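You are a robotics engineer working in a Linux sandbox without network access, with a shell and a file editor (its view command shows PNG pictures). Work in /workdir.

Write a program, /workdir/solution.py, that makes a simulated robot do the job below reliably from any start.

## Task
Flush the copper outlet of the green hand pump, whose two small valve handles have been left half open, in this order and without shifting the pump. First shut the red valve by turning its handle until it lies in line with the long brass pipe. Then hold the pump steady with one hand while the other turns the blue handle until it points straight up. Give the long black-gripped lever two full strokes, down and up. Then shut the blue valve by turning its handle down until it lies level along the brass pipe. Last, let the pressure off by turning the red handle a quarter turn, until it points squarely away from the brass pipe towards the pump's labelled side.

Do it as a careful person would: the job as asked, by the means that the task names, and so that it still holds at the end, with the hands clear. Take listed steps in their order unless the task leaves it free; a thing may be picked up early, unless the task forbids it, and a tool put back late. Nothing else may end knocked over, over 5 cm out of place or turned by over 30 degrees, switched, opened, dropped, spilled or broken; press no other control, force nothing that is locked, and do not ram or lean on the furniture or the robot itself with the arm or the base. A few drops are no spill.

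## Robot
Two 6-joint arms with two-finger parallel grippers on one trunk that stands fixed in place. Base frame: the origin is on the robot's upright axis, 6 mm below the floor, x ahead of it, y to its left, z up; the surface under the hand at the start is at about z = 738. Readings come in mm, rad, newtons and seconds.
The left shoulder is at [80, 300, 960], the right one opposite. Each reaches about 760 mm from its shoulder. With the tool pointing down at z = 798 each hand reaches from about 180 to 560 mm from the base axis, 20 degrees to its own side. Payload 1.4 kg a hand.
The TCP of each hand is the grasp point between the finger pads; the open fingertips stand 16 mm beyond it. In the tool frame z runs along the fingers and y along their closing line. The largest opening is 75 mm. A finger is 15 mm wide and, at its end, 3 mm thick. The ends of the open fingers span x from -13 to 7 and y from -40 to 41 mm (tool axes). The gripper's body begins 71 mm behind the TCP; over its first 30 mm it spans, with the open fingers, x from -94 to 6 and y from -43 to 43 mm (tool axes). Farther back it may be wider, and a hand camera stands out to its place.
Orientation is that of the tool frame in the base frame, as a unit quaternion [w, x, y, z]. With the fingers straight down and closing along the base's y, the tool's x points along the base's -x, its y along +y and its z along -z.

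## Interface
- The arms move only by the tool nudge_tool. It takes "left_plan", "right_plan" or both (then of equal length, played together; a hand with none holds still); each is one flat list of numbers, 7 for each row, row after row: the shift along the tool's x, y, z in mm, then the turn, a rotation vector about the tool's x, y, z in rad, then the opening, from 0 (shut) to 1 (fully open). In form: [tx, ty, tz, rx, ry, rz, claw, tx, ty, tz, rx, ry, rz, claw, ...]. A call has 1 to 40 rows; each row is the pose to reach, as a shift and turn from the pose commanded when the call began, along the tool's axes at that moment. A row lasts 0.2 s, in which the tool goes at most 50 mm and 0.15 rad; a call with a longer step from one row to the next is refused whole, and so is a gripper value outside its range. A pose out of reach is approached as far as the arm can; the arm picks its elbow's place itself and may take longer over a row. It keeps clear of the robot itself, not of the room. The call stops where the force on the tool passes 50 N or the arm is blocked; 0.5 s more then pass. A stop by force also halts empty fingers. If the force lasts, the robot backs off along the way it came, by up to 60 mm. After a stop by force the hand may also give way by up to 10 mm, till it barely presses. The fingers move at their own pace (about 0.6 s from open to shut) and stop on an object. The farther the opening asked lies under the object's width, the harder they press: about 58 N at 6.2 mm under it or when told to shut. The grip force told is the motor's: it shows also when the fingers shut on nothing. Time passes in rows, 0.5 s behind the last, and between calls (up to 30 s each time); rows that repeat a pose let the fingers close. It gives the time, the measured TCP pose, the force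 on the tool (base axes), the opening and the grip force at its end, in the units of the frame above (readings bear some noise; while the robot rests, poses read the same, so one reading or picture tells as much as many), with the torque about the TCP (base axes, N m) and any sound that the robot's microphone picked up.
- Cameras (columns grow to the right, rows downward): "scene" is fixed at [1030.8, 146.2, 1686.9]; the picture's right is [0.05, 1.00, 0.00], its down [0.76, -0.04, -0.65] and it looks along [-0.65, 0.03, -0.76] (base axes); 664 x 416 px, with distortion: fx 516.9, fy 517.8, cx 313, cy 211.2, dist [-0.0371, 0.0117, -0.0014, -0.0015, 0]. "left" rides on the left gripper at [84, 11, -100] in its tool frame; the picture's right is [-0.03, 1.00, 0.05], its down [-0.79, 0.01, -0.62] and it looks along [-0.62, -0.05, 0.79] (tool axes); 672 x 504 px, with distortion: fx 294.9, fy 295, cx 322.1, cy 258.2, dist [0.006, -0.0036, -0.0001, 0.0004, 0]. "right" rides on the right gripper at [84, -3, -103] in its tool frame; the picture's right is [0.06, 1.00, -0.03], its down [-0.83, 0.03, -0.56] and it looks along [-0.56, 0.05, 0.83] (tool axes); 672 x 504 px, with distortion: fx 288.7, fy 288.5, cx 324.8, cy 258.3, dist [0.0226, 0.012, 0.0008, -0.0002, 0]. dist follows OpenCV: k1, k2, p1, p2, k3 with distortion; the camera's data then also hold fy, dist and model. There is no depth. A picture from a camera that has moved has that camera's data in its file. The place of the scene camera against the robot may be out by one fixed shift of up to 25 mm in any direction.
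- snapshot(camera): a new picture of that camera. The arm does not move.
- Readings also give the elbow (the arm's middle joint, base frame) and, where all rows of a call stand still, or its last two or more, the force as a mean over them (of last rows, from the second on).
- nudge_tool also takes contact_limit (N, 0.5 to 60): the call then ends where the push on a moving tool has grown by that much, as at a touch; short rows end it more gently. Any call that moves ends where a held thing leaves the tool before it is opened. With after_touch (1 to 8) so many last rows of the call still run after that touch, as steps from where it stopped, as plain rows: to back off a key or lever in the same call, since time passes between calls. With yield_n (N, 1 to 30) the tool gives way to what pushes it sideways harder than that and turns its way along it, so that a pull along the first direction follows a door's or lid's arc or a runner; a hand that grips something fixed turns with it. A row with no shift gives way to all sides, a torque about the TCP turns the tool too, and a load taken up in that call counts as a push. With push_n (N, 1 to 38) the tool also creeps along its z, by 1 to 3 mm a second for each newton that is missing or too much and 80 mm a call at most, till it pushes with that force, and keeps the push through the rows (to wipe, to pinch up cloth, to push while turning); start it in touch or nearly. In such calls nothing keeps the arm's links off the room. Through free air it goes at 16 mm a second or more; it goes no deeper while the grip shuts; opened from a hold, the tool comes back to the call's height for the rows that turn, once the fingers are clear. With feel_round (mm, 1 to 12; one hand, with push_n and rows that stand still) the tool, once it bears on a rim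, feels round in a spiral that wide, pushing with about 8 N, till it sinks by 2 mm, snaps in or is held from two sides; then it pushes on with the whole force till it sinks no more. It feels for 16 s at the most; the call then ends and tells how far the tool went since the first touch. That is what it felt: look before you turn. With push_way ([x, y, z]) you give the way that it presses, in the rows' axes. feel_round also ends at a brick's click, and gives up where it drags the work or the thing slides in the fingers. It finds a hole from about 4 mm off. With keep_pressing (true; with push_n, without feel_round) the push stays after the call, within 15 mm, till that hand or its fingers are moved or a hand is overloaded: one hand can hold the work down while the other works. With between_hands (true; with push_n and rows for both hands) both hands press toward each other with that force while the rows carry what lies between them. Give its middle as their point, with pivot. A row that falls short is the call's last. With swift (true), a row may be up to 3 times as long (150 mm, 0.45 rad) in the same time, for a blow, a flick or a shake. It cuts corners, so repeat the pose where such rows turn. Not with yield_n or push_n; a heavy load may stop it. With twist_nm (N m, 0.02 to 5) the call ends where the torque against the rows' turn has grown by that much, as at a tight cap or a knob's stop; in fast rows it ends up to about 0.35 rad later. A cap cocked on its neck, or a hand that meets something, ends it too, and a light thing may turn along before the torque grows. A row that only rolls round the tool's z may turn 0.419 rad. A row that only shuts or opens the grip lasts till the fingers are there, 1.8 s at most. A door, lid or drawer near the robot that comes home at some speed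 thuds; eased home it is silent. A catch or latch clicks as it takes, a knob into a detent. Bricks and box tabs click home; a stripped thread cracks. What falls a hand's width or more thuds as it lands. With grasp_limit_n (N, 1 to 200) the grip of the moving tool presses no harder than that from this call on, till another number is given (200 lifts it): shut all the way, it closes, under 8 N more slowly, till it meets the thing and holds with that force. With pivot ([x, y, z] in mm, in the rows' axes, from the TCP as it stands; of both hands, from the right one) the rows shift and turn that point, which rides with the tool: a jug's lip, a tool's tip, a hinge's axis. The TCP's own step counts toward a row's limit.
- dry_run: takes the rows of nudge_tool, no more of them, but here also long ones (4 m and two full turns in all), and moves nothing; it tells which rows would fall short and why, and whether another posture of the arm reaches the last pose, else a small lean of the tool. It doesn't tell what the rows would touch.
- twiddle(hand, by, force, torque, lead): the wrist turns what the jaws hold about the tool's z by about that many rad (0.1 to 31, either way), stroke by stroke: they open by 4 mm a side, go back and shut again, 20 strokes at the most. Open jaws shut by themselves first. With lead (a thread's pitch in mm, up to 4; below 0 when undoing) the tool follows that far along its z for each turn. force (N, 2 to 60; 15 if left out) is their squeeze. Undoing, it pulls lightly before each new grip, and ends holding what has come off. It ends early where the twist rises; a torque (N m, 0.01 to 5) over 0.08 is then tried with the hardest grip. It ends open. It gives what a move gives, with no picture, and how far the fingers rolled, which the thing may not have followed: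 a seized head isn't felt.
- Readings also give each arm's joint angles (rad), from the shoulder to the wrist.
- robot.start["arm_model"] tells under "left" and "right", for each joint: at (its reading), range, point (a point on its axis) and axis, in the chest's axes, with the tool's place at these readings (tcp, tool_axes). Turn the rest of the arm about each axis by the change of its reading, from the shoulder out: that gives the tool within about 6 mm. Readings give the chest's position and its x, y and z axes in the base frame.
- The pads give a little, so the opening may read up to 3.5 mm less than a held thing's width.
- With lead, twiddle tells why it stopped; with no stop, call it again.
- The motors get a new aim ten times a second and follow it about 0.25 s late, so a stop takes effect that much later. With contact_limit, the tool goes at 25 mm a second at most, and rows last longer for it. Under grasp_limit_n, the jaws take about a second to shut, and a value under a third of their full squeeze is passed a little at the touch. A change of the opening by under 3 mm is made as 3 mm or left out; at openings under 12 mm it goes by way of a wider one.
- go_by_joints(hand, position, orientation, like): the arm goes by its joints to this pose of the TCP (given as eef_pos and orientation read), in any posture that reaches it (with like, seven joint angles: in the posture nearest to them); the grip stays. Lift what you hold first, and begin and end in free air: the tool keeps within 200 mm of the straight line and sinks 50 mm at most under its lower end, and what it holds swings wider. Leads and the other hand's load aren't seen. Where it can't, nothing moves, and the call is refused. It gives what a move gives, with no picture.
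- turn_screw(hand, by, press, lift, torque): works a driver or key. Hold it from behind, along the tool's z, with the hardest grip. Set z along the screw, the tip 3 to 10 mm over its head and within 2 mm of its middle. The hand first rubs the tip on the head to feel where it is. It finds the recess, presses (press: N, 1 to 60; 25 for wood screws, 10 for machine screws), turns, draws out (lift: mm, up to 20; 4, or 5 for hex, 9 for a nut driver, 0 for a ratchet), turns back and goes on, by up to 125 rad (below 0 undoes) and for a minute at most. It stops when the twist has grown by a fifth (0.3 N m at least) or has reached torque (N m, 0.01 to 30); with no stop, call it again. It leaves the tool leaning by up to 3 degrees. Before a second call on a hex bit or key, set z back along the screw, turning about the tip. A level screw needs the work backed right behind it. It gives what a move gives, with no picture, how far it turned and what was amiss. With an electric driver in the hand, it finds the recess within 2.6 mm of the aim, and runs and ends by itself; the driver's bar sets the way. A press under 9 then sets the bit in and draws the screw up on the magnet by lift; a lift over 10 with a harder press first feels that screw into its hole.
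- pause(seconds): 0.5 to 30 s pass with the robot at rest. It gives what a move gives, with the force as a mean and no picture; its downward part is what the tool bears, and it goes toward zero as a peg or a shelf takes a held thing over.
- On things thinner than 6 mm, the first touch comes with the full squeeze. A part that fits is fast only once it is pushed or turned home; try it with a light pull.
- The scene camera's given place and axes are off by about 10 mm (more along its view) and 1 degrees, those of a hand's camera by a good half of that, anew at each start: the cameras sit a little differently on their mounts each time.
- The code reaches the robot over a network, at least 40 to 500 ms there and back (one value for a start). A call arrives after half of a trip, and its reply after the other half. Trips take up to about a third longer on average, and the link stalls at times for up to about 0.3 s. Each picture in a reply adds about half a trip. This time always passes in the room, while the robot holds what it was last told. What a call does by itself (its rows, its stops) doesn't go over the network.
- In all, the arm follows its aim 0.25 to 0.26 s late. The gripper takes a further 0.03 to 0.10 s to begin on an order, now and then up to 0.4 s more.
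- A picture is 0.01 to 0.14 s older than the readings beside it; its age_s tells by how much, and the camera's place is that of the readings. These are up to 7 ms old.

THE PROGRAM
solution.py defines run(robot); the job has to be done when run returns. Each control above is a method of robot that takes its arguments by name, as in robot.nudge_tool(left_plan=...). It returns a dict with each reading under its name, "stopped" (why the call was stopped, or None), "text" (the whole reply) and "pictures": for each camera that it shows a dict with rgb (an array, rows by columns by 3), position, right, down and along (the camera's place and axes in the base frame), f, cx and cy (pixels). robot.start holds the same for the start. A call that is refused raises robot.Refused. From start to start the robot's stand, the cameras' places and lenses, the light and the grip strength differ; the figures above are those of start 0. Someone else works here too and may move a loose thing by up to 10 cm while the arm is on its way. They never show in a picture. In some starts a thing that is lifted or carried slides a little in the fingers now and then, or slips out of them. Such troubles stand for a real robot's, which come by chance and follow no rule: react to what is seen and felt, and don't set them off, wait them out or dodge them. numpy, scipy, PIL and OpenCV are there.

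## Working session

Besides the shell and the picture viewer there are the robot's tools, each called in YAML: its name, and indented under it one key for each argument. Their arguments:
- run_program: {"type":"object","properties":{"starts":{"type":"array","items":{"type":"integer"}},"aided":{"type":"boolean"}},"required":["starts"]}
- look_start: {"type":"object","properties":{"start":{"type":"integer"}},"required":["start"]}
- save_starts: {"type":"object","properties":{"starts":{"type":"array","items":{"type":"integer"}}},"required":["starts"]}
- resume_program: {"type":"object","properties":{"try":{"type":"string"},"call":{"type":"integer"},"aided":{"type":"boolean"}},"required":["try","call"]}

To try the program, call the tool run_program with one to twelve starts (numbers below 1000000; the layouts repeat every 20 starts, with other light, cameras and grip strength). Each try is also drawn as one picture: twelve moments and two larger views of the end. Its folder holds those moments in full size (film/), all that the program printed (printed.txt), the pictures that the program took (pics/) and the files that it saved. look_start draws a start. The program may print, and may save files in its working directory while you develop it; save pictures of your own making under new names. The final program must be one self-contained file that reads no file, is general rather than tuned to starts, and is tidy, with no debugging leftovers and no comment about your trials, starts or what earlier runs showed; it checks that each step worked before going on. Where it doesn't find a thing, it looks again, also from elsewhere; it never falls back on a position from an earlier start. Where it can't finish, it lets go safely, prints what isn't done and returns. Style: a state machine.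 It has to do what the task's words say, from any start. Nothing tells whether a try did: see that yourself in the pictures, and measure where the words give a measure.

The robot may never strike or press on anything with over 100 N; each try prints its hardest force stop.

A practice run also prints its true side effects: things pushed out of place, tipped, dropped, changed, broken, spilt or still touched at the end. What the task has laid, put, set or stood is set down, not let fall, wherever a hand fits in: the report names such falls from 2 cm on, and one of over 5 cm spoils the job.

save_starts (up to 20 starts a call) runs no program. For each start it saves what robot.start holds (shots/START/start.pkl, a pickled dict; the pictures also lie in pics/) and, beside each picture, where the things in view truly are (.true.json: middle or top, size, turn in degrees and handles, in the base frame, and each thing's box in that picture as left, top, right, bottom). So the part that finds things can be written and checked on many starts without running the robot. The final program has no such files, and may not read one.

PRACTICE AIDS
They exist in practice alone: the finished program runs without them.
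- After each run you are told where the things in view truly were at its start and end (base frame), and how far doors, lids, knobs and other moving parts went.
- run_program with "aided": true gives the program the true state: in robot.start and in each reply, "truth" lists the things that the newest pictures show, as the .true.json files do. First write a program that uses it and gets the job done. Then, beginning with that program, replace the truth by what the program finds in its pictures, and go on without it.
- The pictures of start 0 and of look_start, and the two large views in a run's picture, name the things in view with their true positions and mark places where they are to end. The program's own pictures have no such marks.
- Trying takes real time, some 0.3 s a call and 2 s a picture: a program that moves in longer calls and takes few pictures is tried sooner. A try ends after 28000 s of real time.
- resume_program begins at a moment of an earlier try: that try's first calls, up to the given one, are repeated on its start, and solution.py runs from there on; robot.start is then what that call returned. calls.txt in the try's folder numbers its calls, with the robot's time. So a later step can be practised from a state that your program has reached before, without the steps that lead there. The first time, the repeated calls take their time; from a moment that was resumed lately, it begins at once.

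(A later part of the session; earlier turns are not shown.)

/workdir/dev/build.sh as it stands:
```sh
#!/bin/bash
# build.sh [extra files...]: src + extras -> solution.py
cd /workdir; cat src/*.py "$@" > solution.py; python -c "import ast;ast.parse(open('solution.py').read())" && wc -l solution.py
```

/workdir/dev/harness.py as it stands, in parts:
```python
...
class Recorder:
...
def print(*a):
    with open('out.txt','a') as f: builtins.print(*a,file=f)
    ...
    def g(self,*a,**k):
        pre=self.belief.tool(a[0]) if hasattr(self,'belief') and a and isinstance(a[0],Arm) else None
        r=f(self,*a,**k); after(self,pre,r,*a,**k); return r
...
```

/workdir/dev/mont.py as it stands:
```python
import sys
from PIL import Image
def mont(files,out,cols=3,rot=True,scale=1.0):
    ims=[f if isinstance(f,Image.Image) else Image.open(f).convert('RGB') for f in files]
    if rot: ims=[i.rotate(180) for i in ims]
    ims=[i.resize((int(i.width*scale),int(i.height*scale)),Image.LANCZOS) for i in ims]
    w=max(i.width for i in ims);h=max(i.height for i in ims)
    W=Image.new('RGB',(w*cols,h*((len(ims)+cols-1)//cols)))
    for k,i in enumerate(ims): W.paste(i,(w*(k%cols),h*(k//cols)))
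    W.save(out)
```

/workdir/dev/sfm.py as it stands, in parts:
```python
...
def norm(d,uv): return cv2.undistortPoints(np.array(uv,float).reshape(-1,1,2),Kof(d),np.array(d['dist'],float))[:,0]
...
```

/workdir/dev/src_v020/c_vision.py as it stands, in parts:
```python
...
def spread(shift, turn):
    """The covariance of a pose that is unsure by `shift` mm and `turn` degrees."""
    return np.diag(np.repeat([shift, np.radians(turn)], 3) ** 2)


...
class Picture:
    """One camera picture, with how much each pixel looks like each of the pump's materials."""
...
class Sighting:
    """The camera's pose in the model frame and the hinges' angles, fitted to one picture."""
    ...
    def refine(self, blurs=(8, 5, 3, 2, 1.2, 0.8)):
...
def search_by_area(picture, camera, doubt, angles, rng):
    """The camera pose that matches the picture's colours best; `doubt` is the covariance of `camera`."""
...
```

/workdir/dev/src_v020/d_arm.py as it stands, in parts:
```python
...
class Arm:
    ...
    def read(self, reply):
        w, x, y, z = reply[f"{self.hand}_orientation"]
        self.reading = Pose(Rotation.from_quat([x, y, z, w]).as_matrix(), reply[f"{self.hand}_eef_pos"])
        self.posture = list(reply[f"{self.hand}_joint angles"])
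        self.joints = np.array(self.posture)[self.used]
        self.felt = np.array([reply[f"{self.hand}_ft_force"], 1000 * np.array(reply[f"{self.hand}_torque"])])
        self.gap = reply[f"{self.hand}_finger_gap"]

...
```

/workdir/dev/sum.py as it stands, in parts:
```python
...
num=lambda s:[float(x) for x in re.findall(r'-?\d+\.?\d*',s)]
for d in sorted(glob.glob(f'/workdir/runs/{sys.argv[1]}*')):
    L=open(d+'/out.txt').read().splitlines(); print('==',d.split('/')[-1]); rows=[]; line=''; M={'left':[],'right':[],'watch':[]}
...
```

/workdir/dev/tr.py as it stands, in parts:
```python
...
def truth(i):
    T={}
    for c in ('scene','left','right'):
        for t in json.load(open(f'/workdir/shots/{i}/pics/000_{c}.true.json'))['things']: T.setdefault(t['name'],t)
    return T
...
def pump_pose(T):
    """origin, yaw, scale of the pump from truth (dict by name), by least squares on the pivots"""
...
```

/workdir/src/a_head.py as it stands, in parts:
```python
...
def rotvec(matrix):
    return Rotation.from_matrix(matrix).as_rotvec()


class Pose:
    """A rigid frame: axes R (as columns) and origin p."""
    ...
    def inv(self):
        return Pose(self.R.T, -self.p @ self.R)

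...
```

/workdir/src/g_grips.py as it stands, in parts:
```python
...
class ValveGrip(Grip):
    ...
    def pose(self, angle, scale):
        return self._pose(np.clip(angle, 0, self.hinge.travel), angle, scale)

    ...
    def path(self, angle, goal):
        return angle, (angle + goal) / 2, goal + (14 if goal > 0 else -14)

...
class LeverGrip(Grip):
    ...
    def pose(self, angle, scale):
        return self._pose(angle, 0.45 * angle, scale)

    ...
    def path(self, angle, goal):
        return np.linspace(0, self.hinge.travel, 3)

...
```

run_program:
  starts: [31440,32461,33482,34503,35524,36545,37566,38587,39608,40629]

```text
start 31440: the program ran to its end; ended at 333 s after 256 calls; force stops 0; side effects: none; picture: runs/034_start31440/film.png
truly, at the start (base frame, mm): red release valve middle [568.0, 215.0, 902.0], turned to 45.0 degrees (shut 0.0, open 90.0); green test pump middle [634.0, 200.0, 858.0], turned -85.0 degrees; blue stub valve middle [579.0, 65.0, 927.0], turned to 45.0 degrees (shut 0.0, open 90.0); pump lever middle [672.0, 199.0, 1050.0], turned to -0.0 degrees (shut 0.0, open 36.0); narrow waste elbow middle [461.0, -205.0, 758.0], turned -25.0 degrees; wide waste elbow middle [565.0, -234.0, 761.0], turned -54.0 degrees; cream cleaner middle [440.0, 515.0, 837.0], turned 37.0 degrees; waste pipe adaptor middle [592.0, -339.0, 760.0], turned -85.0 degrees; brass blanking cap middle [590.0, 166.0, 906.0], turned -85.0 degrees; swept waste bend middle [540.0, -436.0, 761.0], turned -136.0 degrees; pump piston middle [662.0, 304.0, 931.0], slid to 0.0 (shut 0.0, open 39.0); swept waste tee middle [632.0, -286.0, 761.0], turned -50.0 degrees; large push-fit coupler collet middle [476.0, -531.0, 756.0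], slid to -0.0 (shut 0.0, open 1.0); large push-fit coupler collar middle [491.0, -526.0, 756.0], turned to -0.0 degrees (shut 0.0, open 90.0); large push-fit coupler middle [509.0, -519.0, 756.0], turned 18.0 degrees; large push-fit coupler collar middle [528.0, -513.0, 756.0], turned to -0.0 degrees (shut 0.0, open 90.0)
truly, at the end (base frame, mm): red release valve middle [560.0, 231.0, 902.0], turned to 90.0 degrees (shut 0.0, open 90.0); green test pump middle [634.0, 200.0, 858.0], turned -85.0 degrees; blue stub valve middle [580.0, 56.0, 904.0], turned to -0.0 degrees (shut 0.0, open 90.0); pump lever middle [672.0, 199.0, 1050.0], turned to -0.0 degrees (shut 0.0, open 36.0); pump gauge needle middle [565.0, 317.0, 935.0], turned to 0.0 degrees (shut 0.0, open 270.0); brass blanking cap middle [590.0, 166.0, 906.0], turned -85.0 degrees; cream cleaner flip lid middle [440.0, 515.0, 940.0], turned to -0.0 degrees (shut 0.0, open 150.0); narrow waste elbow middle [461.0, -205.0, 758.0], turned -25.0 degrees; pump piston middle [662.0, 304.0, 931.0], slid to 0.0 (shut 0.0, open 39.0); wide waste elbow middle [565.0, -234.0, 761.0], turned -54.0 degrees
truly, parts that move: red release valve turns from 0 (shut) to 90 (open) degrees: 45 at the start, -0 to 90 on the way, 90 at the end; blue stub valve turns from 0 (shut) to 90 (open) degrees: 45 at the start, -0 to 90 on the way, -0 at the end; pump lever turns from 0 (shut) to 36 (open) degrees: -0 at the start, -0 to 36 on the way, -0 at the end; pump piston slides from 0 (shut) to 39 (open) mm: 0 at the start, 0 to 38.5 on the way, 0 at the end; large push-fit coupler collet slides from 0 (shut) to 1 (open) mm: -0 at the start, -0 to -0 on the way, -0 at the end; large push-fit coupler collar turns from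 0 (shut) to 90 (open) degrees: -0 at the start, -0 to -0 on the way, -0 at the end; large push-fit coupler collar turns from 0 (shut) to 90 (open) degrees: -0 at the start, -0 to -0 on the way, -0 at the end; small push-fit elbow collet slides from 0 (shut) to 1 (open) mm: -0 at the start, -0 to -0 on the way, -0 at the end
Done: the outlet is flushed, the blue valve is shut and the red valve is open.

start 32461: the program ran to its end; ended at 370 s after 278 calls; force stops 0; side effects: none; picture: runs/034_start32461/film.png
truly, at the start (base frame, mm): red release valve middle [589.0, 53.0, 969.0], turned to 45.0 degrees (shut 0.0, open 90.0); green test pump middle [658.0, 31.0, 922.0], turned -89.0 degrees; blue stub valve middle [588.0, -108.0, 996.0], turned to 45.0 degrees (shut 0.0, open 90.0); pump lever middle [699.0, 27.0, 1128.0], turned to -0.0 degrees (shut 0.0, open 36.0); furniture polish can middle [482.0, -263.0, 894.0], turned -142.0 degrees; lid middle [482.0, -263.0, 989.0], turned -142.0 degrees; narrow waste elbow middle [449.0, -462.0, 815.0], turned -17.0 degrees; small clip jaw middle [666.0, 290.0, 832.0], turned to -5.0 degrees (shut -5.0, open 20.0); front right small clip lid middle [675.0, 290.0, 839.0], turned to -0.0 degrees (shut 0.0, open 150.0); wide waste elbow middle [549.0, -427.0, 818.0], turned -58.0 degrees; wide waste pipe middle [483.0, 596.0, 815.0], turned -89.0 degrees; back right small clip lid middle [715.0, 290.0, 839.0], turned to -0.0 degrees (shut 0.0, open 150.0); long plastic pipe middle [713.0, 363.0, 830.0], turned -89.0 degrees; pipe clip board middle [740.0, 363.0, 816.0], turned -89.0 degrees; pump piston middle [697.0, 140.0, 1000.0], slid to 0.0 (shut 0.0, open 42.0); waste pipe adaptor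 middle [569.0, -541.0, 817.0], turned -89.0 degrees
truly, at the end (base frame, mm): red release valve middle [581.0, 72.0, 969.0], turned to 90.0 degrees (shut 0.0, open 90.0); green test pump middle [657.0, 31.0, 922.0], turned -90.0 degrees; blue stub valve middle [585.0, -117.0, 972.0], turned to -0.0 degrees (shut 0.0, open 90.0); pump lever middle [698.0, 27.0, 1128.0], turned to -0.0 degrees (shut 0.0, open 36.0); lid middle [482.0, -263.0, 989.0], turned -142.0 degrees; furniture polish can middle [482.0, -263.0, 894.0], turned -142.0 degrees; pump gauge needle middle [595.0, 163.0, 1005.0], turned to 0.0 degrees (shut 0.0, open 270.0); brass blanking cap middle [608.0, 0.0, 973.0], turned -90.0 degrees; pump piston middle [698.0, 140.0, 1000.0], slid to 0.0 (shut 0.0, open 42.0)
truly, parts that move: red release valve turns from 0 (shut) to 90 (open) degrees: 45 at the start, -0 to 90 on the way, 90 at the end; blue stub valve turns from 0 (shut) to 90 (open) degrees: 45 at the start, -0 to 90 on the way, -0 at the end; pump lever turns from 0 (shut) to 36 (open) degrees: -0 at the start, -0 to 36 on the way, -0 at the end; small clip jaw turns from -5 (shut) to 20 (open) degrees: -5 at the start, -5 to -5 on the way, -5 at the end; front right small clip lid turns from 0 (shut) to 150 (open) degrees: -0 at the start, -0 to -0 on the way, -0 at the end; back right small clip lid turns from 0 (shut) to 150 (open) degrees: -0 at the start, -0 to -0 on the way, -0 at the end; pump piston slides from 0 (shut) to 42 (open) mm: 0 at the start, 0 to 41.3 on the way, 0 at the end; small loose clip left lid turns from 0 (shut) to 150 (open) degrees: -0 at the start, -0 to -0 on the way, -0 at the end
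Done: the outlet is flushed, the blue valve is shut and the red valve is open.

start 33482: the program ran to its end; ended at 343 s after 252 calls; force stops 0; side effects: none; picture: runs/034_start33482/film.png
truly, at the start (base frame, mm): red release valve middle [595.0, 140.0, 876.0], turned to 45.0 degrees (shut 0.0, open 90.0); green test pump middle [658.0, 123.0, 834.0], turned -87.0 degrees; blue stub valve middle [599.0, -7.0, 901.0], turned to 45.0 degrees (shut 0.0, open 90.0); pump lever middle [696.0, 121.0, 1021.0], turned to -0.0 degrees (shut 0.0, open 36.0); narrow waste elbow middle [479.0, -295.0, 736.0], turned -15.0 degrees; lid middle [469.0, 449.0, 941.0], turned -98.0 degrees; cleaner bottle middle [469.0, 449.0, 833.0], turned -98.0 degrees; thick bleach bottle middle [523.0, -195.0, 840.0], turned 69.0 degrees; lid middle [523.0, -195.0, 954.0], turned 69.0 degrees; wide waste elbow middle [576.0, -298.0, 738.0], turned -56.0 degrees; waste pipe adaptor middle [598.0, -401.0, 738.0], turned -87.0 degrees; swept waste bend middle [524.0, -494.0, 739.0], turned -137.0 degrees; swept waste tee middle [639.0, -351.0, 738.0], turned -52.0 degrees; small clip jaw middle [655.0, 359.0, 751.0], turned to -5.0 degrees (shut -5.0, open 20.0); brass blanking cap middle [615.0, 92.0, 880.0], turned -87.0 degrees; front right small clip lid middle [664.0, 359.0, 757.0], turned to -0.0 degrees (shut 0.0, open 150.0)
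truly, at the end (base frame, mm): red release valve middle [587.0, 156.0, 876.0], turned to 90.0 degrees (shut 0.0, open 90.0); green test pump middle [658.0, 123.0, 834.0], turned -87.0 degrees; blue stub valve middle [600.0, -16.0, 879.0], turned to -0.0 degrees (shut 0.0, open 90.0); pump lever middle [696.0, 121.0, 1021.0], turned to -0.0 degrees (shut 0.0, open 36.0); lid middle [523.0, -195.0, 954.0], turned 69.0 degrees; lid middle [469.0, 449.0, 941.0], turned -98.0 degrees; pump gauge needle middle [595.0, 240.0, 909.0], turned to 0.0 degrees (shut 0.0, open 270.0); thick bleach bottle middle [523.0, -195.0, 840.0], turned 69.0 degrees; brass blanking cap middle [615.0, 92.0, 880.0], turned -87.0 degrees; cleaner bottle middle [469.0, 449.0, 833.0], turned -98.0 degrees; pump piston middle [690.0, 224.0, 905.0], slid to 0.0 (shut 0.0, open 39.0); narrow waste elbow middle [479.0, -295.0, 736.0], turned -15.0 degrees
truly, parts that move: red release valve turns from 0 (shut) to 90 (open) degrees: 45 at the start, -0 to 90 on the way, 90 at the end; blue stub valve turns from 0 (shut) to 90 (open) degrees: 45 at the start, -0 to 90 on the way, -0 at the end; pump lever turns from 0 (shut) to 36 (open) degrees: -0 at the start, -0 to 36 on the way, -0 at the end; small clip jaw turns from -5 (shut) to 20 (open) degrees: -5 at the start, -5 to -5 on the way, -5 at the end; front right small clip lid turns from 0 (shut) to 150 (open) degrees: -0 at the start, -0 to -0 on the way, -0 at the end; large push-fit coupler collet slides from 0 (shut) to 1 (open) mm: -0 at the start, -0 to -0 on the way, -0 at the end; large push-fit coupler collar turns from 0 (shut) to 90 (open) degrees: 0 at the start, 0 to 0 on the way, 0 at the end; large push-fit coupler collar turns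 from 0 (shut) to 90 (open) degrees: 0 at the start, 0 to 0 on the way, 0 at the end
Done: the outlet is flushed, the blue valve is shut and the red valve is open.

start 34503: the program ran to its end; ended at 356 s after 262 calls; force stops 0; side effects: none; picture: runs/034_start34503/film.png
truly, at the start (base frame, mm): red release valve middle [605.0, 176.0, 875.0], turned to 45.0 degrees (shut 0.0, open 90.0); green test pump middle [669.0, 161.0, 832.0], turned -85.0 degrees; blue stub valve middle [615.0, 29.0, 900.0], turned to 45.0 degrees (shut 0.0, open 90.0); pump lever middle [707.0, 160.0, 1021.0], turned to -0.0 degrees (shut 0.0, open 36.0); narrow waste elbow middle [510.0, -274.0, 734.0], turned -30.0 degrees; lid middle [514.0, 462.0, 940.0], turned -47.0 degrees; cleaner bottle middle [514.0, 462.0, 831.0], turned -47.0 degrees; lid middle [567.0, -164.0, 893.0], turned 151.0 degrees; furniture polish can middle [567.0, -164.0, 806.0], turned 151.0 degrees; swept waste bend middle [541.0, -431.0, 737.0], turned -162.0 degrees; wide waste elbow middle [601.0, -265.0, 737.0], turned -54.0 degrees; waste pipe adaptor middle [627.0, -367.0, 736.0], turned -85.0 degrees; brass blanking cap middle [627.0, 128.0, 879.0], turned -85.0 degrees; pump piston middle [698.0, 263.0, 903.0], slid to 0.0 (shut 0.0, open 39.0); small clip jaw middle [659.0, 397.0, 750.0], turned to -5.0 degrees (shut -5.0, open 20.0); front right small clip lid middle [667.0, 398.0, 756.0], turned to -0.0 degrees (shut 0.0, open 150.0)
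truly, at the end (base frame, mm): red release valve middle [596.0, 193.0, 875.0], turned to 90.0 degrees (shut 0.0, open 90.0); green test pump middle [669.0, 161.0, 832.0], turned -85.0 degrees; blue stub valve middle [614.0, 20.0, 878.0], turned to -0.0 degrees (shut 0.0, open 90.0); pump lever middle [707.0, 160.0, 1021.0], turned to -0.0 degrees (shut 0.0, open 36.0); lid middle [567.0, -164.0, 893.0], turned 151.0 degrees; lid middle [514.0, 462.0, 940.0], turned -47.0 degrees; pump gauge needle middle [603.0, 277.0, 908.0], turned to 0.0 degrees (shut 0.0, open 270.0); brass blanking cap middle [626.0, 129.0, 879.0], turned -85.0 degrees; furniture polish can middle [567.0, -164.0, 806.0], turned 151.0 degrees; cleaner bottle middle [514.0, 462.0, 831.0], turned -47.0 degrees
truly, parts that move: red release valve turns from 0 (shut) to 90 (open) degrees: 45 at the start, -0 to 90 on the way, 90 at the end; blue stub valve turns from 0 (shut) to 90 (open) degrees: 45 at the start, 0 to 90 on the way, -0 at the end; pump lever turns from 0 (shut) to 36 (open) degrees: -0 at the start, -0 to 36 on the way, -0 at the end; pump piston slides from 0 (shut) to 39 (open) mm: 0 at the start, 0 to 37.8 on the way, 0 at the end; small clip jaw turns from -5 (shut) to 20 (open) degrees: -5 at the start, -5 to -5 on the way, -5 at the end; front right small clip lid turns from 0 (shut) to 150 (open) degrees: -0 at the start, -0 to -0 on the way, -0 at the end; large push-fit coupler collet slides from 0 (shut) to 1 (open) mm: -0 at the start, -0 to -0 on the way, -0 at the end; large push-fit coupler collar turns from 0 (shut) to 90 (open) degrees: -0 at the start, -0 to -0 on the way, -0 at the end
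Done: the outlet is flushed, the blue valve is shut and the red valve is open.

start 35524: the program ran to its end; ended at 365 s after 263 calls; force stops 0; side effects: none; picture: runs/034_start35524/film.png
truly, at the start (base frame, mm): red release valve middle [557.0, 24.0, 965.0], turned to 45.0 degrees (shut 0.0, open 90.0); green test pump middle [624.0, -2.0, 918.0], turned -93.0 degrees; blue stub valve middle [544.0, -136.0, 993.0], turned to 45.0 degrees (shut 0.0, open 90.0); pump lever middle [665.0, -9.0, 1125.0], turned to -0.0 degrees (shut 0.0, open 36.0); narrow waste elbow middle [367.0, -411.0, 811.0], turned -38.0 degrees; wide waste elbow middle [481.0, -453.0, 814.0], turned -62.0 degrees; small clip jaw middle [651.0, 256.0, 828.0], turned to -5.0 degrees (shut -5.0, open 20.0); front right small clip lid middle [660.0, 255.0, 835.0], turned to -0.0 degrees (shut 0.0, open 150.0); swept waste tee middle [543.0, -518.0, 813.0], turned -58.0 degrees; small loose clip left lid middle [623.0, -450.0, 797.0], turned to -0.0 degrees (shut 0.0, open 150.0); small double pipe clip middle [615.0, -475.0, 797.0], turned -69.0 degrees; waste pipe adaptor middle [492.0, -568.0, 813.0], turned -93.0 degrees; wide waste pipe middle [491.0, 576.0, 811.0], turned -93.0 degrees; small loose clip right lid middle [637.0, -488.0, 797.0], turned to -0.0 degrees (shut 0.0, open 150.0); swept waste bend middle [390.0, -607.0, 814.0], turned 177.0 degrees; clear pipe clip bag middle [713.0, -325.0, 821.0], turned -93.0 degrees
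truly, at the end (base frame, mm): red release valve middle [551.0, 46.0, 965.0], turned to 90.0 degrees (shut 0.0, open 90.0); green test pump middle [622.0, -3.0, 918.0], turned -96.0 degrees; blue stub valve middle [534.0, -143.0, 968.0], turned to -0.0 degrees (shut 0.0, open 90.0); pump lever middle [663.0, -12.0, 1125.0], turned to -0.0 degrees (shut 0.0, open 36.0); pump gauge needle middle [576.0, 135.0, 1001.0], turned to 0.0 degrees (shut 0.0, open 270.0); brass blanking cap middle [569.0, -29.0, 970.0], turned -96.0 degrees; narrow waste elbow middle [367.0, -411.0, 811.0], turned -38.0 degrees; pump piston middle [675.0, 101.0, 997.0], slid to 0.0 (shut 0.0, open 43.0); wide waste elbow middle [481.0, -453.0, 814.0], turned -62.0 degrees
truly, parts that move: red release valve turns from 0 (shut) to 90 (open) degrees: 45 at the start, -0 to 90 on the way, 90 at the end; blue stub valve turns from 0 (shut) to 90 (open) degrees: 45 at the start, -0 to 90 on the way, -0 at the end; pump lever turns from 0 (shut) to 36 (open) degrees: -0 at the start, -0 to 36 on the way, -0 at the end; small clip jaw turns from -5 (shut) to 20 (open) degrees: -5 at the start, -5 to -5 on the way, -5 at the end; front right small clip lid turns from 0 (shut) to 150 (open) degrees: -0 at the start, -0 to -0 on the way, -0 at the end; small loose clip left lid turns from 0 (shut) to 150 (open) degrees: -0 at the start, -0 to -0 on the way, -0 at the end; small loose clip right lid turns from 0 (shut) to 150 (open) degrees: -0 at the start, -0 to -0 on the way, -0 at the end; large loose clip left lid turns from 0 (shut) to 150 (open) degrees: 97 at the start, 97 to 97 on the way, 97 at the end
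Done: the outlet is flushed, the blue valve is shut and the red valve is open.

start 36545: the program ran to its end; ended at 414 s after 270 calls; force stops 0; side effects: none; picture: runs/034_start36545/film.png
truly, at the start (base frame, mm): red release valve middle [574.0, 56.0, 967.0], turned to 45.0 degrees (shut 0.0, open 90.0); green test pump middle [639.0, 26.0, 920.0], turned -96.0 degrees; blue stub valve middle [552.0, -104.0, 994.0], turned to 45.0 degrees (shut 0.0, open 90.0); pump lever middle [680.0, 17.0, 1127.0], turned to -0.0 degrees (shut 0.0, open 36.0); narrow waste elbow middle [355.0, -347.0, 813.0], turned 1.0 degrees; wide waste elbow middle [473.0, -416.0, 816.0], turned -65.0 degrees; swept waste tee middle [531.0, -485.0, 815.0], turned -61.0 degrees; waste pipe adaptor middle [478.0, -532.0, 815.0], turned -96.0 degrees; small double pipe clip middle [606.0, -445.0, 799.0], turned -72.0 degrees; small clip jaw middle [679.0, 282.0, 830.0], turned to -5.0 degrees (shut -5.0, open 20.0); small loose clip right lid middle [627.0, -459.0, 799.0], turned to -0.0 degrees (shut 0.0, open 150.0); front right small clip lid middle [688.0, 281.0, 836.0], turned to -0.0 degrees (shut 0.0, open 150.0); swept waste bend middle [389.0, -606.0, 816.0], turned -130.0 degrees; clear pipe clip bag middle [710.0, -300.0, 823.0], turned -96.0 degrees; large double pipe clip middle [580.0, -567.0, 799.0], turned -69.0 degrees; valve cap middle [522.0, -614.0, 832.0], turned -96.0 degrees
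truly, at the end (base frame, mm): red release valve middle [571.0, 79.0, 967.0], turned to 90.0 degrees (shut 0.0, open 90.0); green test pump middle [637.0, 23.0, 920.0], turned -102.0 degrees; blue stub valve middle [535.0, -107.0, 970.0], turned to -0.0 degrees (shut 0.0, open 90.0); pump lever middle [677.0, 10.0, 1127.0], turned to -0.0 degrees (shut 0.0, open 36.0); pump gauge needle middle [605.0, 165.0, 1003.0], turned to 0.0 degrees (shut 0.0, open 270.0); narrow waste elbow middle [355.0, -347.0, 813.0], turned 1.0 degrees; brass blanking cap middle [582.0, 3.0, 972.0], turned -102.0 degrees; wide waste elbow middle [473.0, -416.0, 816.0], turned -65.0 degrees; pump piston middle [700.0, 120.0, 998.0], slid to 0.0 (shut 0.0, open 42.0)
truly, parts that move: red release valve turns from 0 (shut) to 90 (open) degrees: 45 at the start, -0 to 90 on the way, 90 at the end; blue stub valve turns from 0 (shut) to 90 (open) degrees: 45 at the start, -0 to 90 on the way, -0 at the end; pump lever turns from 0 (shut) to 36 (open) degrees: -0 at the start, -0 to 36 on the way, -0 at the end; small clip jaw turns from -5 (shut) to 20 (open) degrees: -5 at the start, -5 to -5 on the way, -5 at the end; small loose clip right lid turns from 0 (shut) to 150 (open) degrees: -0 at the start, -0 to -0 on the way, -0 at the end; front right small clip lid turns from 0 (shut) to 150 (open) degrees: -0 at the start, -0 to -0 on the way, -0 at the end; large clip jaw turns from -5 (shut) to 20 (open) degrees: -5 at the start, -5 to -5 on the way, -5 at the end; pump piston slides from 0 (shut) to 42 (open) mm: 0 at the start, 0 to 41.4 on the way, 0 at the end
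Done: the outlet is flushed, the blue valve is shut and the red valve is open.

start 37566: the program ran to its end; ended at 369 s after 255 calls; force stops 0; side effects: none; picture: runs/034_start37566/film.png
truly, at the start (base frame, mm): red release valve middle [599.0, 124.0, 899.0], turned to 45.0 degrees (shut 0.0, open 90.0); green test pump middle [664.0, 106.0, 855.0], turned -87.0 degrees; blue stub valve middle [602.0, -26.0, 924.0], turned to 45.0 degrees (shut 0.0, open 90.0); pump lever middle [703.0, 104.0, 1048.0], turned to -0.0 degrees (shut 0.0, open 36.0); narrow waste elbow middle [459.0, -332.0, 755.0], turned -55.0 degrees; thick bleach bottle middle [491.0, 363.0, 861.0], turned -40.0 degrees; lid middle [491.0, 363.0, 978.0], turned -40.0 degrees; wide waste elbow middle [574.0, -325.0, 757.0], turned -57.0 degrees; waste pipe adaptor middle [596.0, -431.0, 756.0], turned -88.0 degrees; swept waste bend middle [504.0, -519.0, 758.0], turned -154.0 degrees; swept waste tee middle [638.0, -380.0, 757.0], turned -53.0 degrees; small clip jaw middle [697.0, -304.0, 741.0], turned to -5.0 degrees (shut -5.0, open 20.0); small double pipe clip middle [701.0, -332.0, 741.0], turned -63.0 degrees; valve cap middle [648.0, -501.0, 772.0], turned -87.0 degrees; small loose clip left lid middle [706.0, -309.0, 741.0], turned to -0.0 degrees (shut 0.0, open 150.0); air admittance valve middle [648.0, -501.0, 752.0], turned -87.0 degrees
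truly, at the end (base frame, mm): red release valve middle [591.0, 142.0, 899.0], turned to 90.0 degrees (shut 0.0, open 90.0); green test pump middle [664.0, 106.0, 855.0], turned -87.0 degrees; blue stub valve middle [603.0, -35.0, 901.0], turned to -0.0 degrees (shut 0.0, open 90.0); pump lever middle [703.0, 104.0, 1048.0], turned to -0.0 degrees (shut 0.0, open 36.0); lid middle [491.0, 363.0, 978.0], turned -40.0 degrees; pump gauge needle middle [602.0, 227.0, 932.0], turned to 0.0 degrees (shut 0.0, open 270.0); thick bleach bottle middle [491.0, 363.0, 861.0], turned -40.0 degrees; brass blanking cap middle [619.0, 75.0, 903.0], turned -87.0 degrees; narrow waste elbow middle [459.0, -332.0, 755.0], turned -55.0 degrees; pump piston middle [698.0, 209.0, 928.0], slid to 0.0 (shut 0.0, open 40.0)
truly, parts that move: red release valve turns from 0 (shut) to 90 (open) degrees: 45 at the start, -0 to 90 on the way, 90 at the end; blue stub valve turns from 0 (shut) to 90 (open) degrees: 45 at the start, -0 to 90 on the way, -0 at the end; pump lever turns from 0 (shut) to 36 (open) degrees: -0 at the start, -0 to 36 on the way, -0 at the end; small clip jaw turns from -5 (shut) to 20 (open) degrees: -5 at the start, -5 to -5 on the way, -5 at the end; small loose clip left lid turns from 0 (shut) to 150 (open) degrees: -0 at the start, -0 to -0 on the way, -0 at the end; large loose clip left lid turns from 0 (shut) to 150 (open) degrees: 97 at the start, 97 to 97 on the way, 97 at the end; pump piston slides from 0 (shut) to 40 (open) mm: 0 at the start, 0 to 38.7 on the way, 0 at the end; pump gauge needle turns from 0 (shut) to 270 (open) degrees: 0 at the start, 0 to 0 on the way, 0 at the end
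Done: the outlet is flushed, the blue valve is shut and the red valve is open.

start 38587: the program ran to its end; ended at 370 s after 250 calls; force stops 0; side effects: none; picture: runs/034_start38587/film.png
truly, at the start (base frame, mm): red release valve middle [591.0, 100.0, 891.0], turned to 45.0 degrees (shut 0.0, open 90.0); green test pump middle [654.0, 77.0, 848.0], turned -91.0 degrees; blue stub valve middle [584.0, -48.0, 917.0], turned to 45.0 degrees (shut 0.0, open 90.0); pump lever middle [692.0, 72.0, 1038.0], turned to -0.0 degrees (shut 0.0, open 36.0); narrow waste elbow middle [444.0, -339.0, 750.0], turned -17.0 degrees; wide waste elbow middle [535.0, -340.0, 752.0], turned -61.0 degrees; waste pipe adaptor middle [549.0, -446.0, 751.0], turned -92.0 degrees; swept waste tee middle [594.0, -398.0, 752.0], turned -57.0 degrees; swept waste bend middle [465.0, -517.0, 753.0], turned -119.0 degrees; small clip jaw middle [671.0, 315.0, 765.0], turned to -5.0 degrees (shut -5.0, open 20.0); small clip jaw middle [657.0, -328.0, 737.0], turned to -5.0 degrees (shut -5.0, open 20.0); front right small clip lid middle [679.0, 314.0, 772.0], turned to -0.0 degrees (shut 0.0, open 150.0); small double pipe clip middle [659.0, -356.0, 737.0], turned -67.0 degrees; small loose clip left lid middle [666.0, -334.0, 737.0], turned to -0.0 degrees (shut 0.0, open 150.0); valve cap middle [595.0, -518.0, 767.0], turned -91.0 degrees; air admittance valve middle [595.0, -518.0, 747.0], turned -91.0 degrees
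truly, at the end (base frame, mm): red release valve middle [585.0, 117.0, 891.0], turned to 90.0 degrees (shut 0.0, open 90.0); green test pump middle [653.0, 77.0, 848.0], turned -92.0 degrees; blue stub valve middle [583.0, -57.0, 894.0], turned to -0.0 degrees (shut 0.0, open 90.0); pump lever middle [691.0, 72.0, 1038.0], turned to -0.0 degrees (shut 0.0, open 36.0); pump gauge needle middle [601.0, 201.0, 925.0], turned to 0.0 degrees (shut 0.0, open 270.0); brass blanking cap middle [607.0, 50.0, 896.0], turned -92.0 degrees; narrow waste elbow middle [444.0, -339.0, 750.0], turned -17.0 degrees; pump piston middle [694.0, 176.0, 920.0], slid to 0.0 (shut 0.0, open 39.0)
truly, parts that move: red release valve turns from 0 (shut) to 90 (open) degrees: 45 at the start, -0 to 90 on the way, 90 at the end; blue stub valve turns from 0 (shut) to 90 (open) degrees: 45 at the start, -0 to 90 on the way, -0 at the end; pump lever turns from 0 (shut) to 36 (open) degrees: -0 at the start, -0 to 36 on the way, -0 at the end; small clip jaw turns from -5 (shut) to 20 (open) degrees: -5 at the start, -5 to -5 on the way, -5 at the end; small clip jaw turns from -5 (shut) to 20 (open) degrees: -5 at the start, -5 to -5 on the way, -5 at the end; front right small clip lid turns from 0 (shut) to 150 (open) degrees: -0 at the start, -0 to -0 on the way, -0 at the end; small loose clip left lid turns from 0 (shut) to 150 (open) degrees: -0 at the start, -0 to -0 on the way, -0 at the end; small loose clip right lid turns from 0 (shut) to 150 (open) degrees: -0 at the start, -0 to -0 on the way, -0 at the end
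Done: the outlet is flushed, the blue valve is shut and the red valve is open.

start 39608: the program ran to its end; ended at 446 s after 300 calls; force stops 0; side effects: none; picture: runs/034_start39608/film.png
truly, at the start (base frame, mm): red release valve middle [626.0, 79.0, 904.0], turned to 45.0 degrees (shut 0.0, open 90.0); green test pump middle [688.0, 52.0, 861.0], turned -95.0 degrees; blue stub valve middle [609.0, -70.0, 930.0], turned to 45.0 degrees (shut 0.0, open 90.0); pump lever middle [726.0, 44.0, 1053.0], turned to -0.0 degrees (shut 0.0, open 36.0); cream cleaner middle [568.0, 324.0, 839.0], turned -45.0 degrees; cream cleaner flip lid middle [568.0, 324.0, 943.0], turned to -0.0 degrees (shut 0.0, open 150.0); narrow waste elbow middle [441.0, -370.0, 761.0], turned -18.0 degrees; lid middle [497.0, -235.0, 923.0], turned -169.0 degrees; furniture polish can middle [497.0, -235.0, 834.0], turned -169.0 degrees; wide waste elbow middle [540.0, -361.0, 763.0], turned -65.0 degrees; waste pipe adaptor middle [546.0, -469.0, 763.0], turned -95.0 degrees; swept waste bend middle [465.0, -546.0, 764.0], turned -99.0 degrees; swept waste tee middle [595.0, -424.0, 763.0], turned -60.0 degrees; brass blanking cap middle [639.0, 28.0, 909.0], turned -95.0 degrees; large push-fit coupler collar middle [412.0, -633.0, 759.0], turned to -0.0 degrees (shut 0.0, open 90.0); pump piston middle [736.0, 149.0, 933.0], slid to 0.0 (shut 0.0, open 39.0)
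truly, at the end (base frame, mm): red release valve middle [621.0, 97.0, 904.0], turned to 90.0 degrees (shut 0.0, open 90.0); green test pump middle [688.0, 52.0, 861.0], turned -95.0 degrees; blue stub valve middle [608.0, -79.0, 907.0], turned to -0.0 degrees (shut 0.0, open 90.0); pump lever middle [726.0, 44.0, 1053.0], turned to -0.0 degrees (shut 0.0, open 36.0); lid middle [497.0, -235.0, 923.0], turned -169.0 degrees; cream cleaner flip lid middle [568.0, 324.0, 943.0], turned to -0.0 degrees (shut 0.0, open 150.0); furniture polish can middle [497.0, -235.0, 834.0], turned -169.0 degrees; pump gauge needle middle [643.0, 180.0, 938.0], turned to 0.0 degrees (shut 0.0, open 270.0); cream cleaner middle [568.0, 324.0, 839.0], turned -45.0 degrees; narrow waste elbow middle [441.0, -370.0, 761.0], turned -18.0 degrees; brass blanking cap middle [639.0, 28.0, 909.0], turned -95.0 degrees
truly, parts that move: red release valve turns from 0 (shut) to 90 (open) degrees: 45 at the start, 2.5 to 90 on the way, 90 at the end; blue stub valve turns from 0 (shut) to 90 (open) degrees: 45 at the start, -0 to 90 on the way, -0 at the end; pump lever turns from 0 (shut) to 36 (open) degrees: -0 at the start, -0 to 36 on the way, -0 at the end; cream cleaner flip lid turns from 0 (shut) to 150 (open) degrees: -0 at the start, -0 to -0 on the way, -0 at the end; large push-fit coupler collar turns from 0 (shut) to 90 (open) degrees: -0 at the start, -0 to -0 on the way, -0 at the end; pump piston slides from 0 (shut) to 39 (open) mm: 0 at the start, 0 to 38.5 on the way, 0 at the end; large push-fit coupler collar turns from 0 (shut) to 90 (open) degrees: -0 at the start, -0 to -0 on the way, -0 at the end; large push-fit coupler collar turns from 0 (shut) to 90 (open) degrees: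 -0 at the start, -0 to -0 on the way, -0 at the end
Could not shut the red valve: the fingers are not on the red handle.
Could not let go and look again: the left arm was stopped: stopped in row 13 (left hand): the held thing left the tool; the commanded pose is now the measured one.
Done: the outlet is flushed, the blue valve is shut and the red valve is open.

start 40629: the program ran to its end; ended at 357 s after 253 calls; force stops 0; side effects: none; picture: runs/034_start40629/film.png
truly, at the start (base frame, mm): red release valve middle [628.0, 77.0, 853.0], turned to 45.0 degrees (shut 0.0, open 90.0); green test pump middle [687.0, 52.0, 811.0], turned -95.0 degrees; blue stub valve middle [612.0, -66.0, 877.0], turned to 45.0 degrees (shut 0.0, open 90.0); pump lever middle [723.0, 45.0, 995.0], turned to -0.0 degrees (shut 0.0, open 36.0); narrow waste elbow middle [444.0, -314.0, 715.0], turned -22.0 degrees; wide waste elbow middle [550.0, -346.0, 718.0], turned -64.0 degrees; waste pipe adaptor middle [558.0, -449.0, 717.0], turned -95.0 degrees; swept waste tee middle [604.0, -406.0, 718.0], turned -60.0 degrees; swept waste bend middle [455.0, -530.0, 718.0], turned -127.0 degrees; small clip jaw middle [668.0, -341.0, 703.0], turned to -5.0 degrees (shut -5.0, open 20.0); small double pipe clip middle [669.0, -369.0, 703.0], turned -71.0 degrees; valve cap middle [598.0, -522.0, 732.0], turned -95.0 degrees; small loose clip left lid middle [677.0, -347.0, 703.0], turned to -0.0 degrees (shut 0.0, open 150.0); air admittance valve middle [598.0, -522.0, 713.0], turned -95.0 degrees; large push-fit elbow collet middle [544.0, -558.0, 713.0], slid to -0.0 (shut 0.0, open 1.0); small clip jaw middle [685.0, -390.0, 703.0], turned to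 -5.0 degrees (shut -5.0, open 20.0)
truly, at the end (base frame, mm): red release valve middle [622.0, 94.0, 853.0], turned to 90.0 degrees (shut 0.0, open 90.0); green test pump middle [687.0, 52.0, 811.0], turned -95.0 degrees; blue stub valve middle [611.0, -75.0, 856.0], turned to -0.0 degrees (shut 0.0, open 90.0); pump lever middle [723.0, 45.0, 995.0], turned to -0.0 degrees (shut 0.0, open 36.0); pump gauge needle middle [642.0, 174.0, 885.0], turned to 0.0 degrees (shut 0.0, open 270.0); narrow waste elbow middle [444.0, -314.0, 715.0], turned -22.0 degrees
truly, parts that move: red release valve turns from 0 (shut) to 90 (open) degrees: 45 at the start, -0 to 90 on the way, 90 at the end; blue stub valve turns from 0 (shut) to 90 (open) degrees: 45 at the start, 0 to 90 on the way, -0 at the end; pump lever turns from 0 (shut) to 36 (open) degrees: -0 at the start, -0 to 36 on the way, -0 at the end; small clip jaw turns from -5 (shut) to 20 (open) degrees: -5 at the start, -5 to -5 on the way, -5 at the end; small loose clip left lid turns from 0 (shut) to 150 (open) degrees: -0 at the start, -0 to -0 on the way, -0 at the end; large push-fit elbow collet slides from 0 (shut) to 1 (open) mm: -0 at the start, -0 to -0 on the way, -0 at the end; small clip jaw turns from -5 (shut) to 20 (open) degrees: -5 at the start, -5 to -5 on the way, -5 at the end; pump gauge needle turns from 0 (shut) to 270 (open) degrees: 0 at the start, 0 to 0 on the way, 0 at the end
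Done: the outlet is flushed, the blue valve is shut and the red valve is open.
```

```bash
cd /workdir && cat > dev/yaw.py <<'EOF'
import sys; sys.path.insert(0,'/workdir/dev'); exec(open('/workdir/dev/lib.py').read())
rng=np.random.default_rng(0)
def load(f):
    d=json.load(open(f[:-3]+'json')); d['rgb']=np.array(Image.open(f).convert('RGB')); return Picture(d)
for run in sys.argv[1:]:
    d='/workdir/runs/'+run; n=int(run.split('start')[1])%20
    out=pump_pose(truth(n)); P,s=(out if isinstance(out,tuple) and len(out)==2 else (Pose(out[0],out[1]),out[2]))
    line=''; prev=None; cam=None
    for f in sorted(glob.glob(d+'/pics/*right.png'))[2:]:
        pic=load(f); k=int(f.split('/')[-1][:3]); g=P.inv()@pic.pose; g=Pose(g.R,g.p/s)
        if np.linalg.norm(g.p[:2])<330: continue
        ang=dict(red=20,blue=45,lever=36)
        same=prev is not None and np.linalg.norm(prev.p-pic.pose.p)<1
        if cam is None: cam=search_by_area(pic,g,spread(15,4),ang,rng); off=None
        elif not same: cam=g@off
        S=Sighting(pic,cam,ang).refine().refine((3,2,1.2,.8)); cam=S.camera
        if off is None: off=g.inv()@cam
        M=(g@off)@cam.inv()
        line+='%s%d:%.1f(%.0f,%.0f) '%('' if same else '\n  ',k,np.degrees(rotvec(M.R))[2],*M((0,0,120))[:2]) if S.match>.25 else '%d:? '%k
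        prev=pic.pose
    print(run,line.replace('-0,','0,').replace('-0)','0)').replace('(0,0)',''))
EOF
grep -n "def pump_pose" -A8 dev/tr.py; python dev/yaw.py 034_start36545 034_start35524 034_start39608
```

```text
13:def pump_pose(T):
14-    """origin, yaw, scale of the pump from truth (dict by name), by least squares on the pivots"""
15-    M=np.array([[-48,40,168],[-68,-110,173],[40,160,205],[0,0,125.]])
16-    P=np.array([T['red release valve']['pivot'],T['blue stub valve']['pivot'],T['pump lever']['pivot'],T['green test pump']['centre']])
17-    s=sum(T['green test pump']['size'])/(361+172+250)
18-    m=M-M.mean(0); p=P-P.mean(0)
19-    a=np.arctan2((m[:,0]*p[:,1]-m[:,1]*p[:,0]).sum(),(m[:,:2]*p[:,:2]).sum())
20-    R=np.array([[np.cos(a),-np.sin(a),0],[np.sin(a),np.cos(a),0],[0,0,1]])
21-    o=P.mean(0)-s*R@M.mean(0)Traceback (most recent call last):
  File "/workdir/dev/yaw.py", line 10, in <module>
    pic=load(f); k=int(f.split('/')[-1][:3]); g=P.inv()@pic.pose; g=Pose(g.R,g.p/s)
                                                ~~~~~^^
  File "/workdir/src/a_head.py", line 55, in inv
    return Pose(self.R.T, -self.p @ self.R)
                          ~~~~~~~~^~~~~~~~
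ValueError: matmul: Input operand 0 does not have enough dimensions (has 0, gufunc core with signature (n?,k),(k,m?)->(n?,m?) requires 1)
```

```bash
cd /workdir && sed -n 22,24p dev/tr.py; sed -i 's/    out=pump_pose.*/    o,a,s=pump_pose(truth(n))[:3]; P=Pose(rot(Z*a),o)/' dev/yaw.py && python dev/yaw.py 034_start36545 034_start35524 034_start39608
```

```text
    return o,a,s
034_start36545 
  10:-0.0 28:0.1 30:0.0 33:0.0 35:0.0 37:0.0 40:0.1 42:0.1 44:0.0 47:0.0 49:-0.0 51:-0.0 54:-0.1 56:-0.0 59:-0.0 61:-0.0 
  116:-0.1(2,-2) 120:0.0(2,-2) 151:-0.1(1,-2) 165:-0.0(2,-2) 178:-0.1(1,-2) 191:-0.1(1,-2) 197:-0.1(1,-2) 
  249:-0.5(0,1) 268:-1.8(-1,1) 270:-2.9(-1,1) 273:-2.9(-1,1) 275:-2.9(-1,1) 277:-3.0(-1,0) 279:-3.0(-1,0) 281:-3.0(-1,0) 283:-2.9(-1,1) 285:-2.9(-1,1) 287:-2.9(-1,1) 289:-2.9(-1,0) 291:-3.0(-1,0) 294:-3.0(-1,0) 296:-3.0(-1,0) 298:-3.0(-1,1) 300:-3.0(-1,1) 302:-5.9(-1,-2) 
034_start35524 
  10:-0.0 27:0.1 29:0.0 31:0.1 34:0.1 36:0.1 38:0.0 41:0.0 43:0.0 45:-0.1 48:-0.0 50:0.0 52:0.0 
  108:-0.1(1,-2) 113:-0.1(1,-2) 144:-0.1(0,-2) 158:-0.1(0,-2) 171:-0.2(0,-2) 184:-0.2(0,-2) 190:-0.2(0,-2) 
  243:-0.7(-2,1) 263:-0.6(-1,1) 265:-0.6(-1,1) 267:-0.6(-1,1) 269:-0.6(-1,1) 271:-0.6(-1,1) 273:-0.6(-1,1) 275:-0.7(-1,1) 277:-0.7(-1,1) 280:-0.7(-1,1) 282:-0.6(-1,1) 284:-0.6(-1,1) 286:-0.7(-1,1) 288:-0.7(-1,1) 290:-0.7(-1,1) 292:-0.7(-1,1) 294:-2.9(-2,0) 
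034_start39608 
  10:-0.0 30:0.1 33:0.2 35:0.1 37:0.1 40:0.1 42:0.1 44:0.2 
  56:-0.2(3,-4) 
  61:0.0 79:0.1 81:0.2 84:0.2(1,0) 86:0.1(1,0) 88:0.1(1,0) 91:0.0(1,0) 93:0.0(1,0) 95:0.0(1,0) 
  148:-0.1(2,-2) 152:-0.1(2,-2) 185:-0.0(2,-2) 198:-0.0(2,-2) 212:-0.0(2,-2) 225:-0.0(2,-2) 231:-0.1(2,-2) 
  283:0.1(0,1) 302:0.1(0,1) 304:0.1(0,1) 306:0.1(0,1) 309:0.1(0,1) 311:0.1 313:0.1 315:0.1 317:0.1 319:0.1 321:0.1 323:0.1 325:0.1(0,1) 327:0.0 329:0.0(0,1) 332:0.1(0,1) 334:0.1(0,1) 
```

```bash
cd /workdir && cat > dev/redopen.py <<'EOF'
import sys,glob,re
num=lambda s:[float(x) for x in re.findall(r'-?\d+\.?\d*',s)]
for n in sys.argv[1:]:
  for d in sorted(glob.glob(f'/workdir/runs/{n}*/out.txt')):
    rows=[]
    for l in open(d):
        w=l.split()
        if not w: continue
        if w[0]=='take': rows=[]; g=w[2]
        if w[0]=='>': rows.append(num(l))
        if w[:3]==['turned','red','90.0']:
            print(d.split('/')[-2][:16].ljust(16),g.rjust(2),' '.join('%.1f>%.0f(%.2f)'%(r[1],r[11],-r[10]) for r in rows if r[1]>78))
EOF
python dev/redopen.py 015 016 017 021 031 032 033; grep -v nudge_tool runs/034_start39608/calls.txt | head -36 | awk '{printf "%s:%s:%s ", $1,$2,substr($4,1,2)}'; dev/build.sh dev/harness.py
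```

```text
015_start1       10 78.5>73(0.82) 86.9>84(0.74) 91.6>90(0.85) 94.6>90(1.09)
015_start19       8 86.1>86(0.19) 89.7>90(0.36) 90.3>90(0.82)
015_start8        8 85.3>84(0.67) 91.3>90(0.77) 92.9>90(1.27)
016_start11       8 84.7>74(0.88) 91.8>83(0.78) 97.1>90(0.97) 98.1>90(1.67)
016_start12       8 78.4>75(0.85) 87.0>85(0.85) 91.8>90(0.83) 94.4>90(1.29)
016_start3        8 78.1>78(0.14) 86.1>86(0.22) 90.5>90(0.18) 91.2>90(0.76)
016_start5        8 86.0>85(0.71) 91.1>90(0.84) 93.4>90(1.22)
016_start6        8 86.3>84(0.76) 91.6>90(0.83) 94.1>90(1.15)
016_start7        8 81.5>81(0.11) 89.0>89(0.14) 90.8>90(0.44) 91.6>90(0.78)
016_start9        8 80.5>80(0.18) 88.3>87(0.19) 91.1>90(0.35) 91.8>90(0.77)
017_start13       8 79.3>79(0.09) 87.3>87(0.13) 90.9>90(0.30) 91.7>90(0.81)
017_start14       8 81.0>77(0.80) 89.8>87(0.83) 93.0>90(1.12) 95.3>90(1.36)
017_start15       8 80.6>80(0.11) 88.3>88(0.10) 90.4>90(0.46) 91.0>90(0.73)
017_start16       8 85.3>83(0.84) 91.5>89(0.73) 94.6>90(1.16)
017_start17       8 84.5>83(0.74) 91.2>90(0.79) 93.3>90(1.20)
017_start18       8 79.2>78(0.11) 87.4>86(0.13) 91.1>90(0.40) 91.8>90(0.90)
017_start2        8 81.1>81(0.15) 88.6>88(0.13) 90.3>90(0.53)
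021_start1020     8 83.1>81(0.82) 91.7>90(0.77) 94.2>90(1.05) 96.8>90(1.12) 99.1>90(1.22)
021_start4083     8 84.0>83(0.18) 90.6>90(0.31) 91.3>90(0.86)
031_start14293    8 81.5>81(0.09) 89.5>89(0.10) 91.1>90(0.56)
031_start17356    8 83.7>79(0.95) 91.5>89(0.89) 94.0>90(1.14) 96.6>90(1.24)
032_start17356    8 84.3>80(0.88) 91.7>90(0.88) 94.7>90(1.11) 97.3>90(1.24)
032_start17356    8 83.2>79(0.88) 91.3>90(0.84) 94.4>90(1.15) 97.3>90(1.21)
033_start1       10 83.0>82(0.73) 91.7>90(0.81) 94.1>90(1.23)
033_start1020     8 81.4>78(0.87) 90.2>88(0.85) 93.6>90(1.09)
033_start14293    8 81.7>81(0.14) 89.3>89(0.10) 91.1>90(0.58) 92.1>90(0.72)
033_start17356    8 82.8>78(0.89) 91.7>89(0.79) 95.3>90(1.09)
3:6.5:sn 4:9.3:sn 6:14.6:sn 8:18.1:sn 9:20.7:go 11:26.5:sn 13:28.9:sn 24:41.3:sn 26:43.9:sn 28:46.4:sn 30:48.4:sn 32:50.2:sn 34:52.1:sn 36:55.1:sn 44:71.9:sn 45:72.9:sn 47:77.4:sn 49:80.9:sn 50:83.5:go 52:88.7:sn 54:91.1:sn 63:101.8:sn 65:104.3:sn 67:106.8:sn 69:108.6:sn 71:111.3:sn 73:113.8:sn 75:115.9:sn 77:118.0:sn 82:128.9:sn 83:130.8:go 85:133.0:sn 87:135.4:sn 96:147.9:go 98:153.3:sn 100:155.7:sn 1243 solution.py
```

run_program:
  starts: [39608]
  aided: true

```text
start 39608: the program ran to its end; ended at 393 s after 271 calls; force stops 0; side effects: none; picture: runs/035_start39608/film.png
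truly, at the start (base frame, mm): red release valve middle [626.0, 79.0, 904.0], turned to 45.0 degrees (shut 0.0, open 90.0); green test pump middle [688.0, 52.0, 861.0], turned -95.0 degrees; blue stub valve middle [609.0, -70.0, 930.0], turned to 45.0 degrees (shut 0.0, open 90.0); pump lever middle [726.0, 44.0, 1053.0], turned to -0.0 degrees (shut 0.0, open 36.0); cream cleaner middle [568.0, 324.0, 839.0], turned -45.0 degrees; cream cleaner flip lid middle [568.0, 324.0, 943.0], turned to -0.0 degrees (shut 0.0, open 150.0); narrow waste elbow middle [441.0, -370.0, 761.0], turned -18.0 degrees; lid middle [497.0, -235.0, 923.0], turned -169.0 degrees; furniture polish can middle [497.0, -235.0, 834.0], turned -169.0 degrees; wide waste elbow middle [540.0, -361.0, 763.0], turned -65.0 degrees; waste pipe adaptor middle [546.0, -469.0, 763.0], turned -95.0 degrees; swept waste bend middle [465.0, -546.0, 764.0], turned -99.0 degrees; swept waste tee middle [595.0, -424.0, 763.0], turned -60.0 degrees; brass blanking cap middle [639.0, 28.0, 909.0], turned -95.0 degrees; large push-fit coupler collar middle [412.0, -633.0, 759.0], turned to -0.0 degrees (shut 0.0, open 90.0); pump piston middle [736.0, 149.0, 933.0], slid to 0.0 (shut 0.0, open 39.0)
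truly, at the end (base frame, mm): red release valve middle [621.0, 97.0, 904.0], turned to 90.0 degrees (shut 0.0, open 90.0); green test pump middle [688.0, 52.0, 861.0], turned -95.0 degrees; blue stub valve middle [608.0, -79.0, 907.0], turned to -0.0 degrees (shut 0.0, open 90.0); pump lever middle [726.0, 44.0, 1053.0], turned to -0.0 degrees (shut 0.0, open 36.0); lid middle [497.0, -235.0, 923.0], turned -169.0 degrees; cream cleaner flip lid middle [568.0, 324.0, 943.0], turned to -0.0 degrees (shut 0.0, open 150.0); furniture polish can middle [497.0, -235.0, 834.0], turned -169.0 degrees; pump gauge needle middle [643.0, 180.0, 938.0], turned to 0.0 degrees (shut 0.0, open 270.0); cream cleaner middle [568.0, 324.0, 839.0], turned -45.0 degrees; narrow waste elbow middle [441.0, -370.0, 761.0], turned -18.0 degrees; brass blanking cap middle [639.0, 28.0, 909.0], turned -95.0 degrees
truly, parts that move: red release valve turns from 0 (shut) to 90 (open) degrees: 45 at the start, -0 to 90 on the way, 90 at the end; blue stub valve turns from 0 (shut) to 90 (open) degrees: 45 at the start, -0 to 90 on the way, -0 at the end; pump lever turns from 0 (shut) to 36 (open) degrees: -0 at the start, -0 to 36 on the way, -0 at the end; cream cleaner flip lid turns from 0 (shut) to 150 (open) degrees: -0 at the start, -0 to -0 on the way, -0 at the end; large push-fit coupler collar turns from 0 (shut) to 90 (open) degrees: -0 at the start, -0 to -0 on the way, -0 at the end; pump piston slides from 0 (shut) to 39 (open) mm: 0 at the start, 0 to 38.5 on the way, 0 at the end; large push-fit coupler collar turns from 0 (shut) to 90 (open) degrees: -0 at the start, -0 to -0 on the way, -0 at the end; large push-fit coupler collar turns from 0 (shut) to 90 (open) degrees: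 -0 at the start, -0 to -0 on the way, -0 at the end
```

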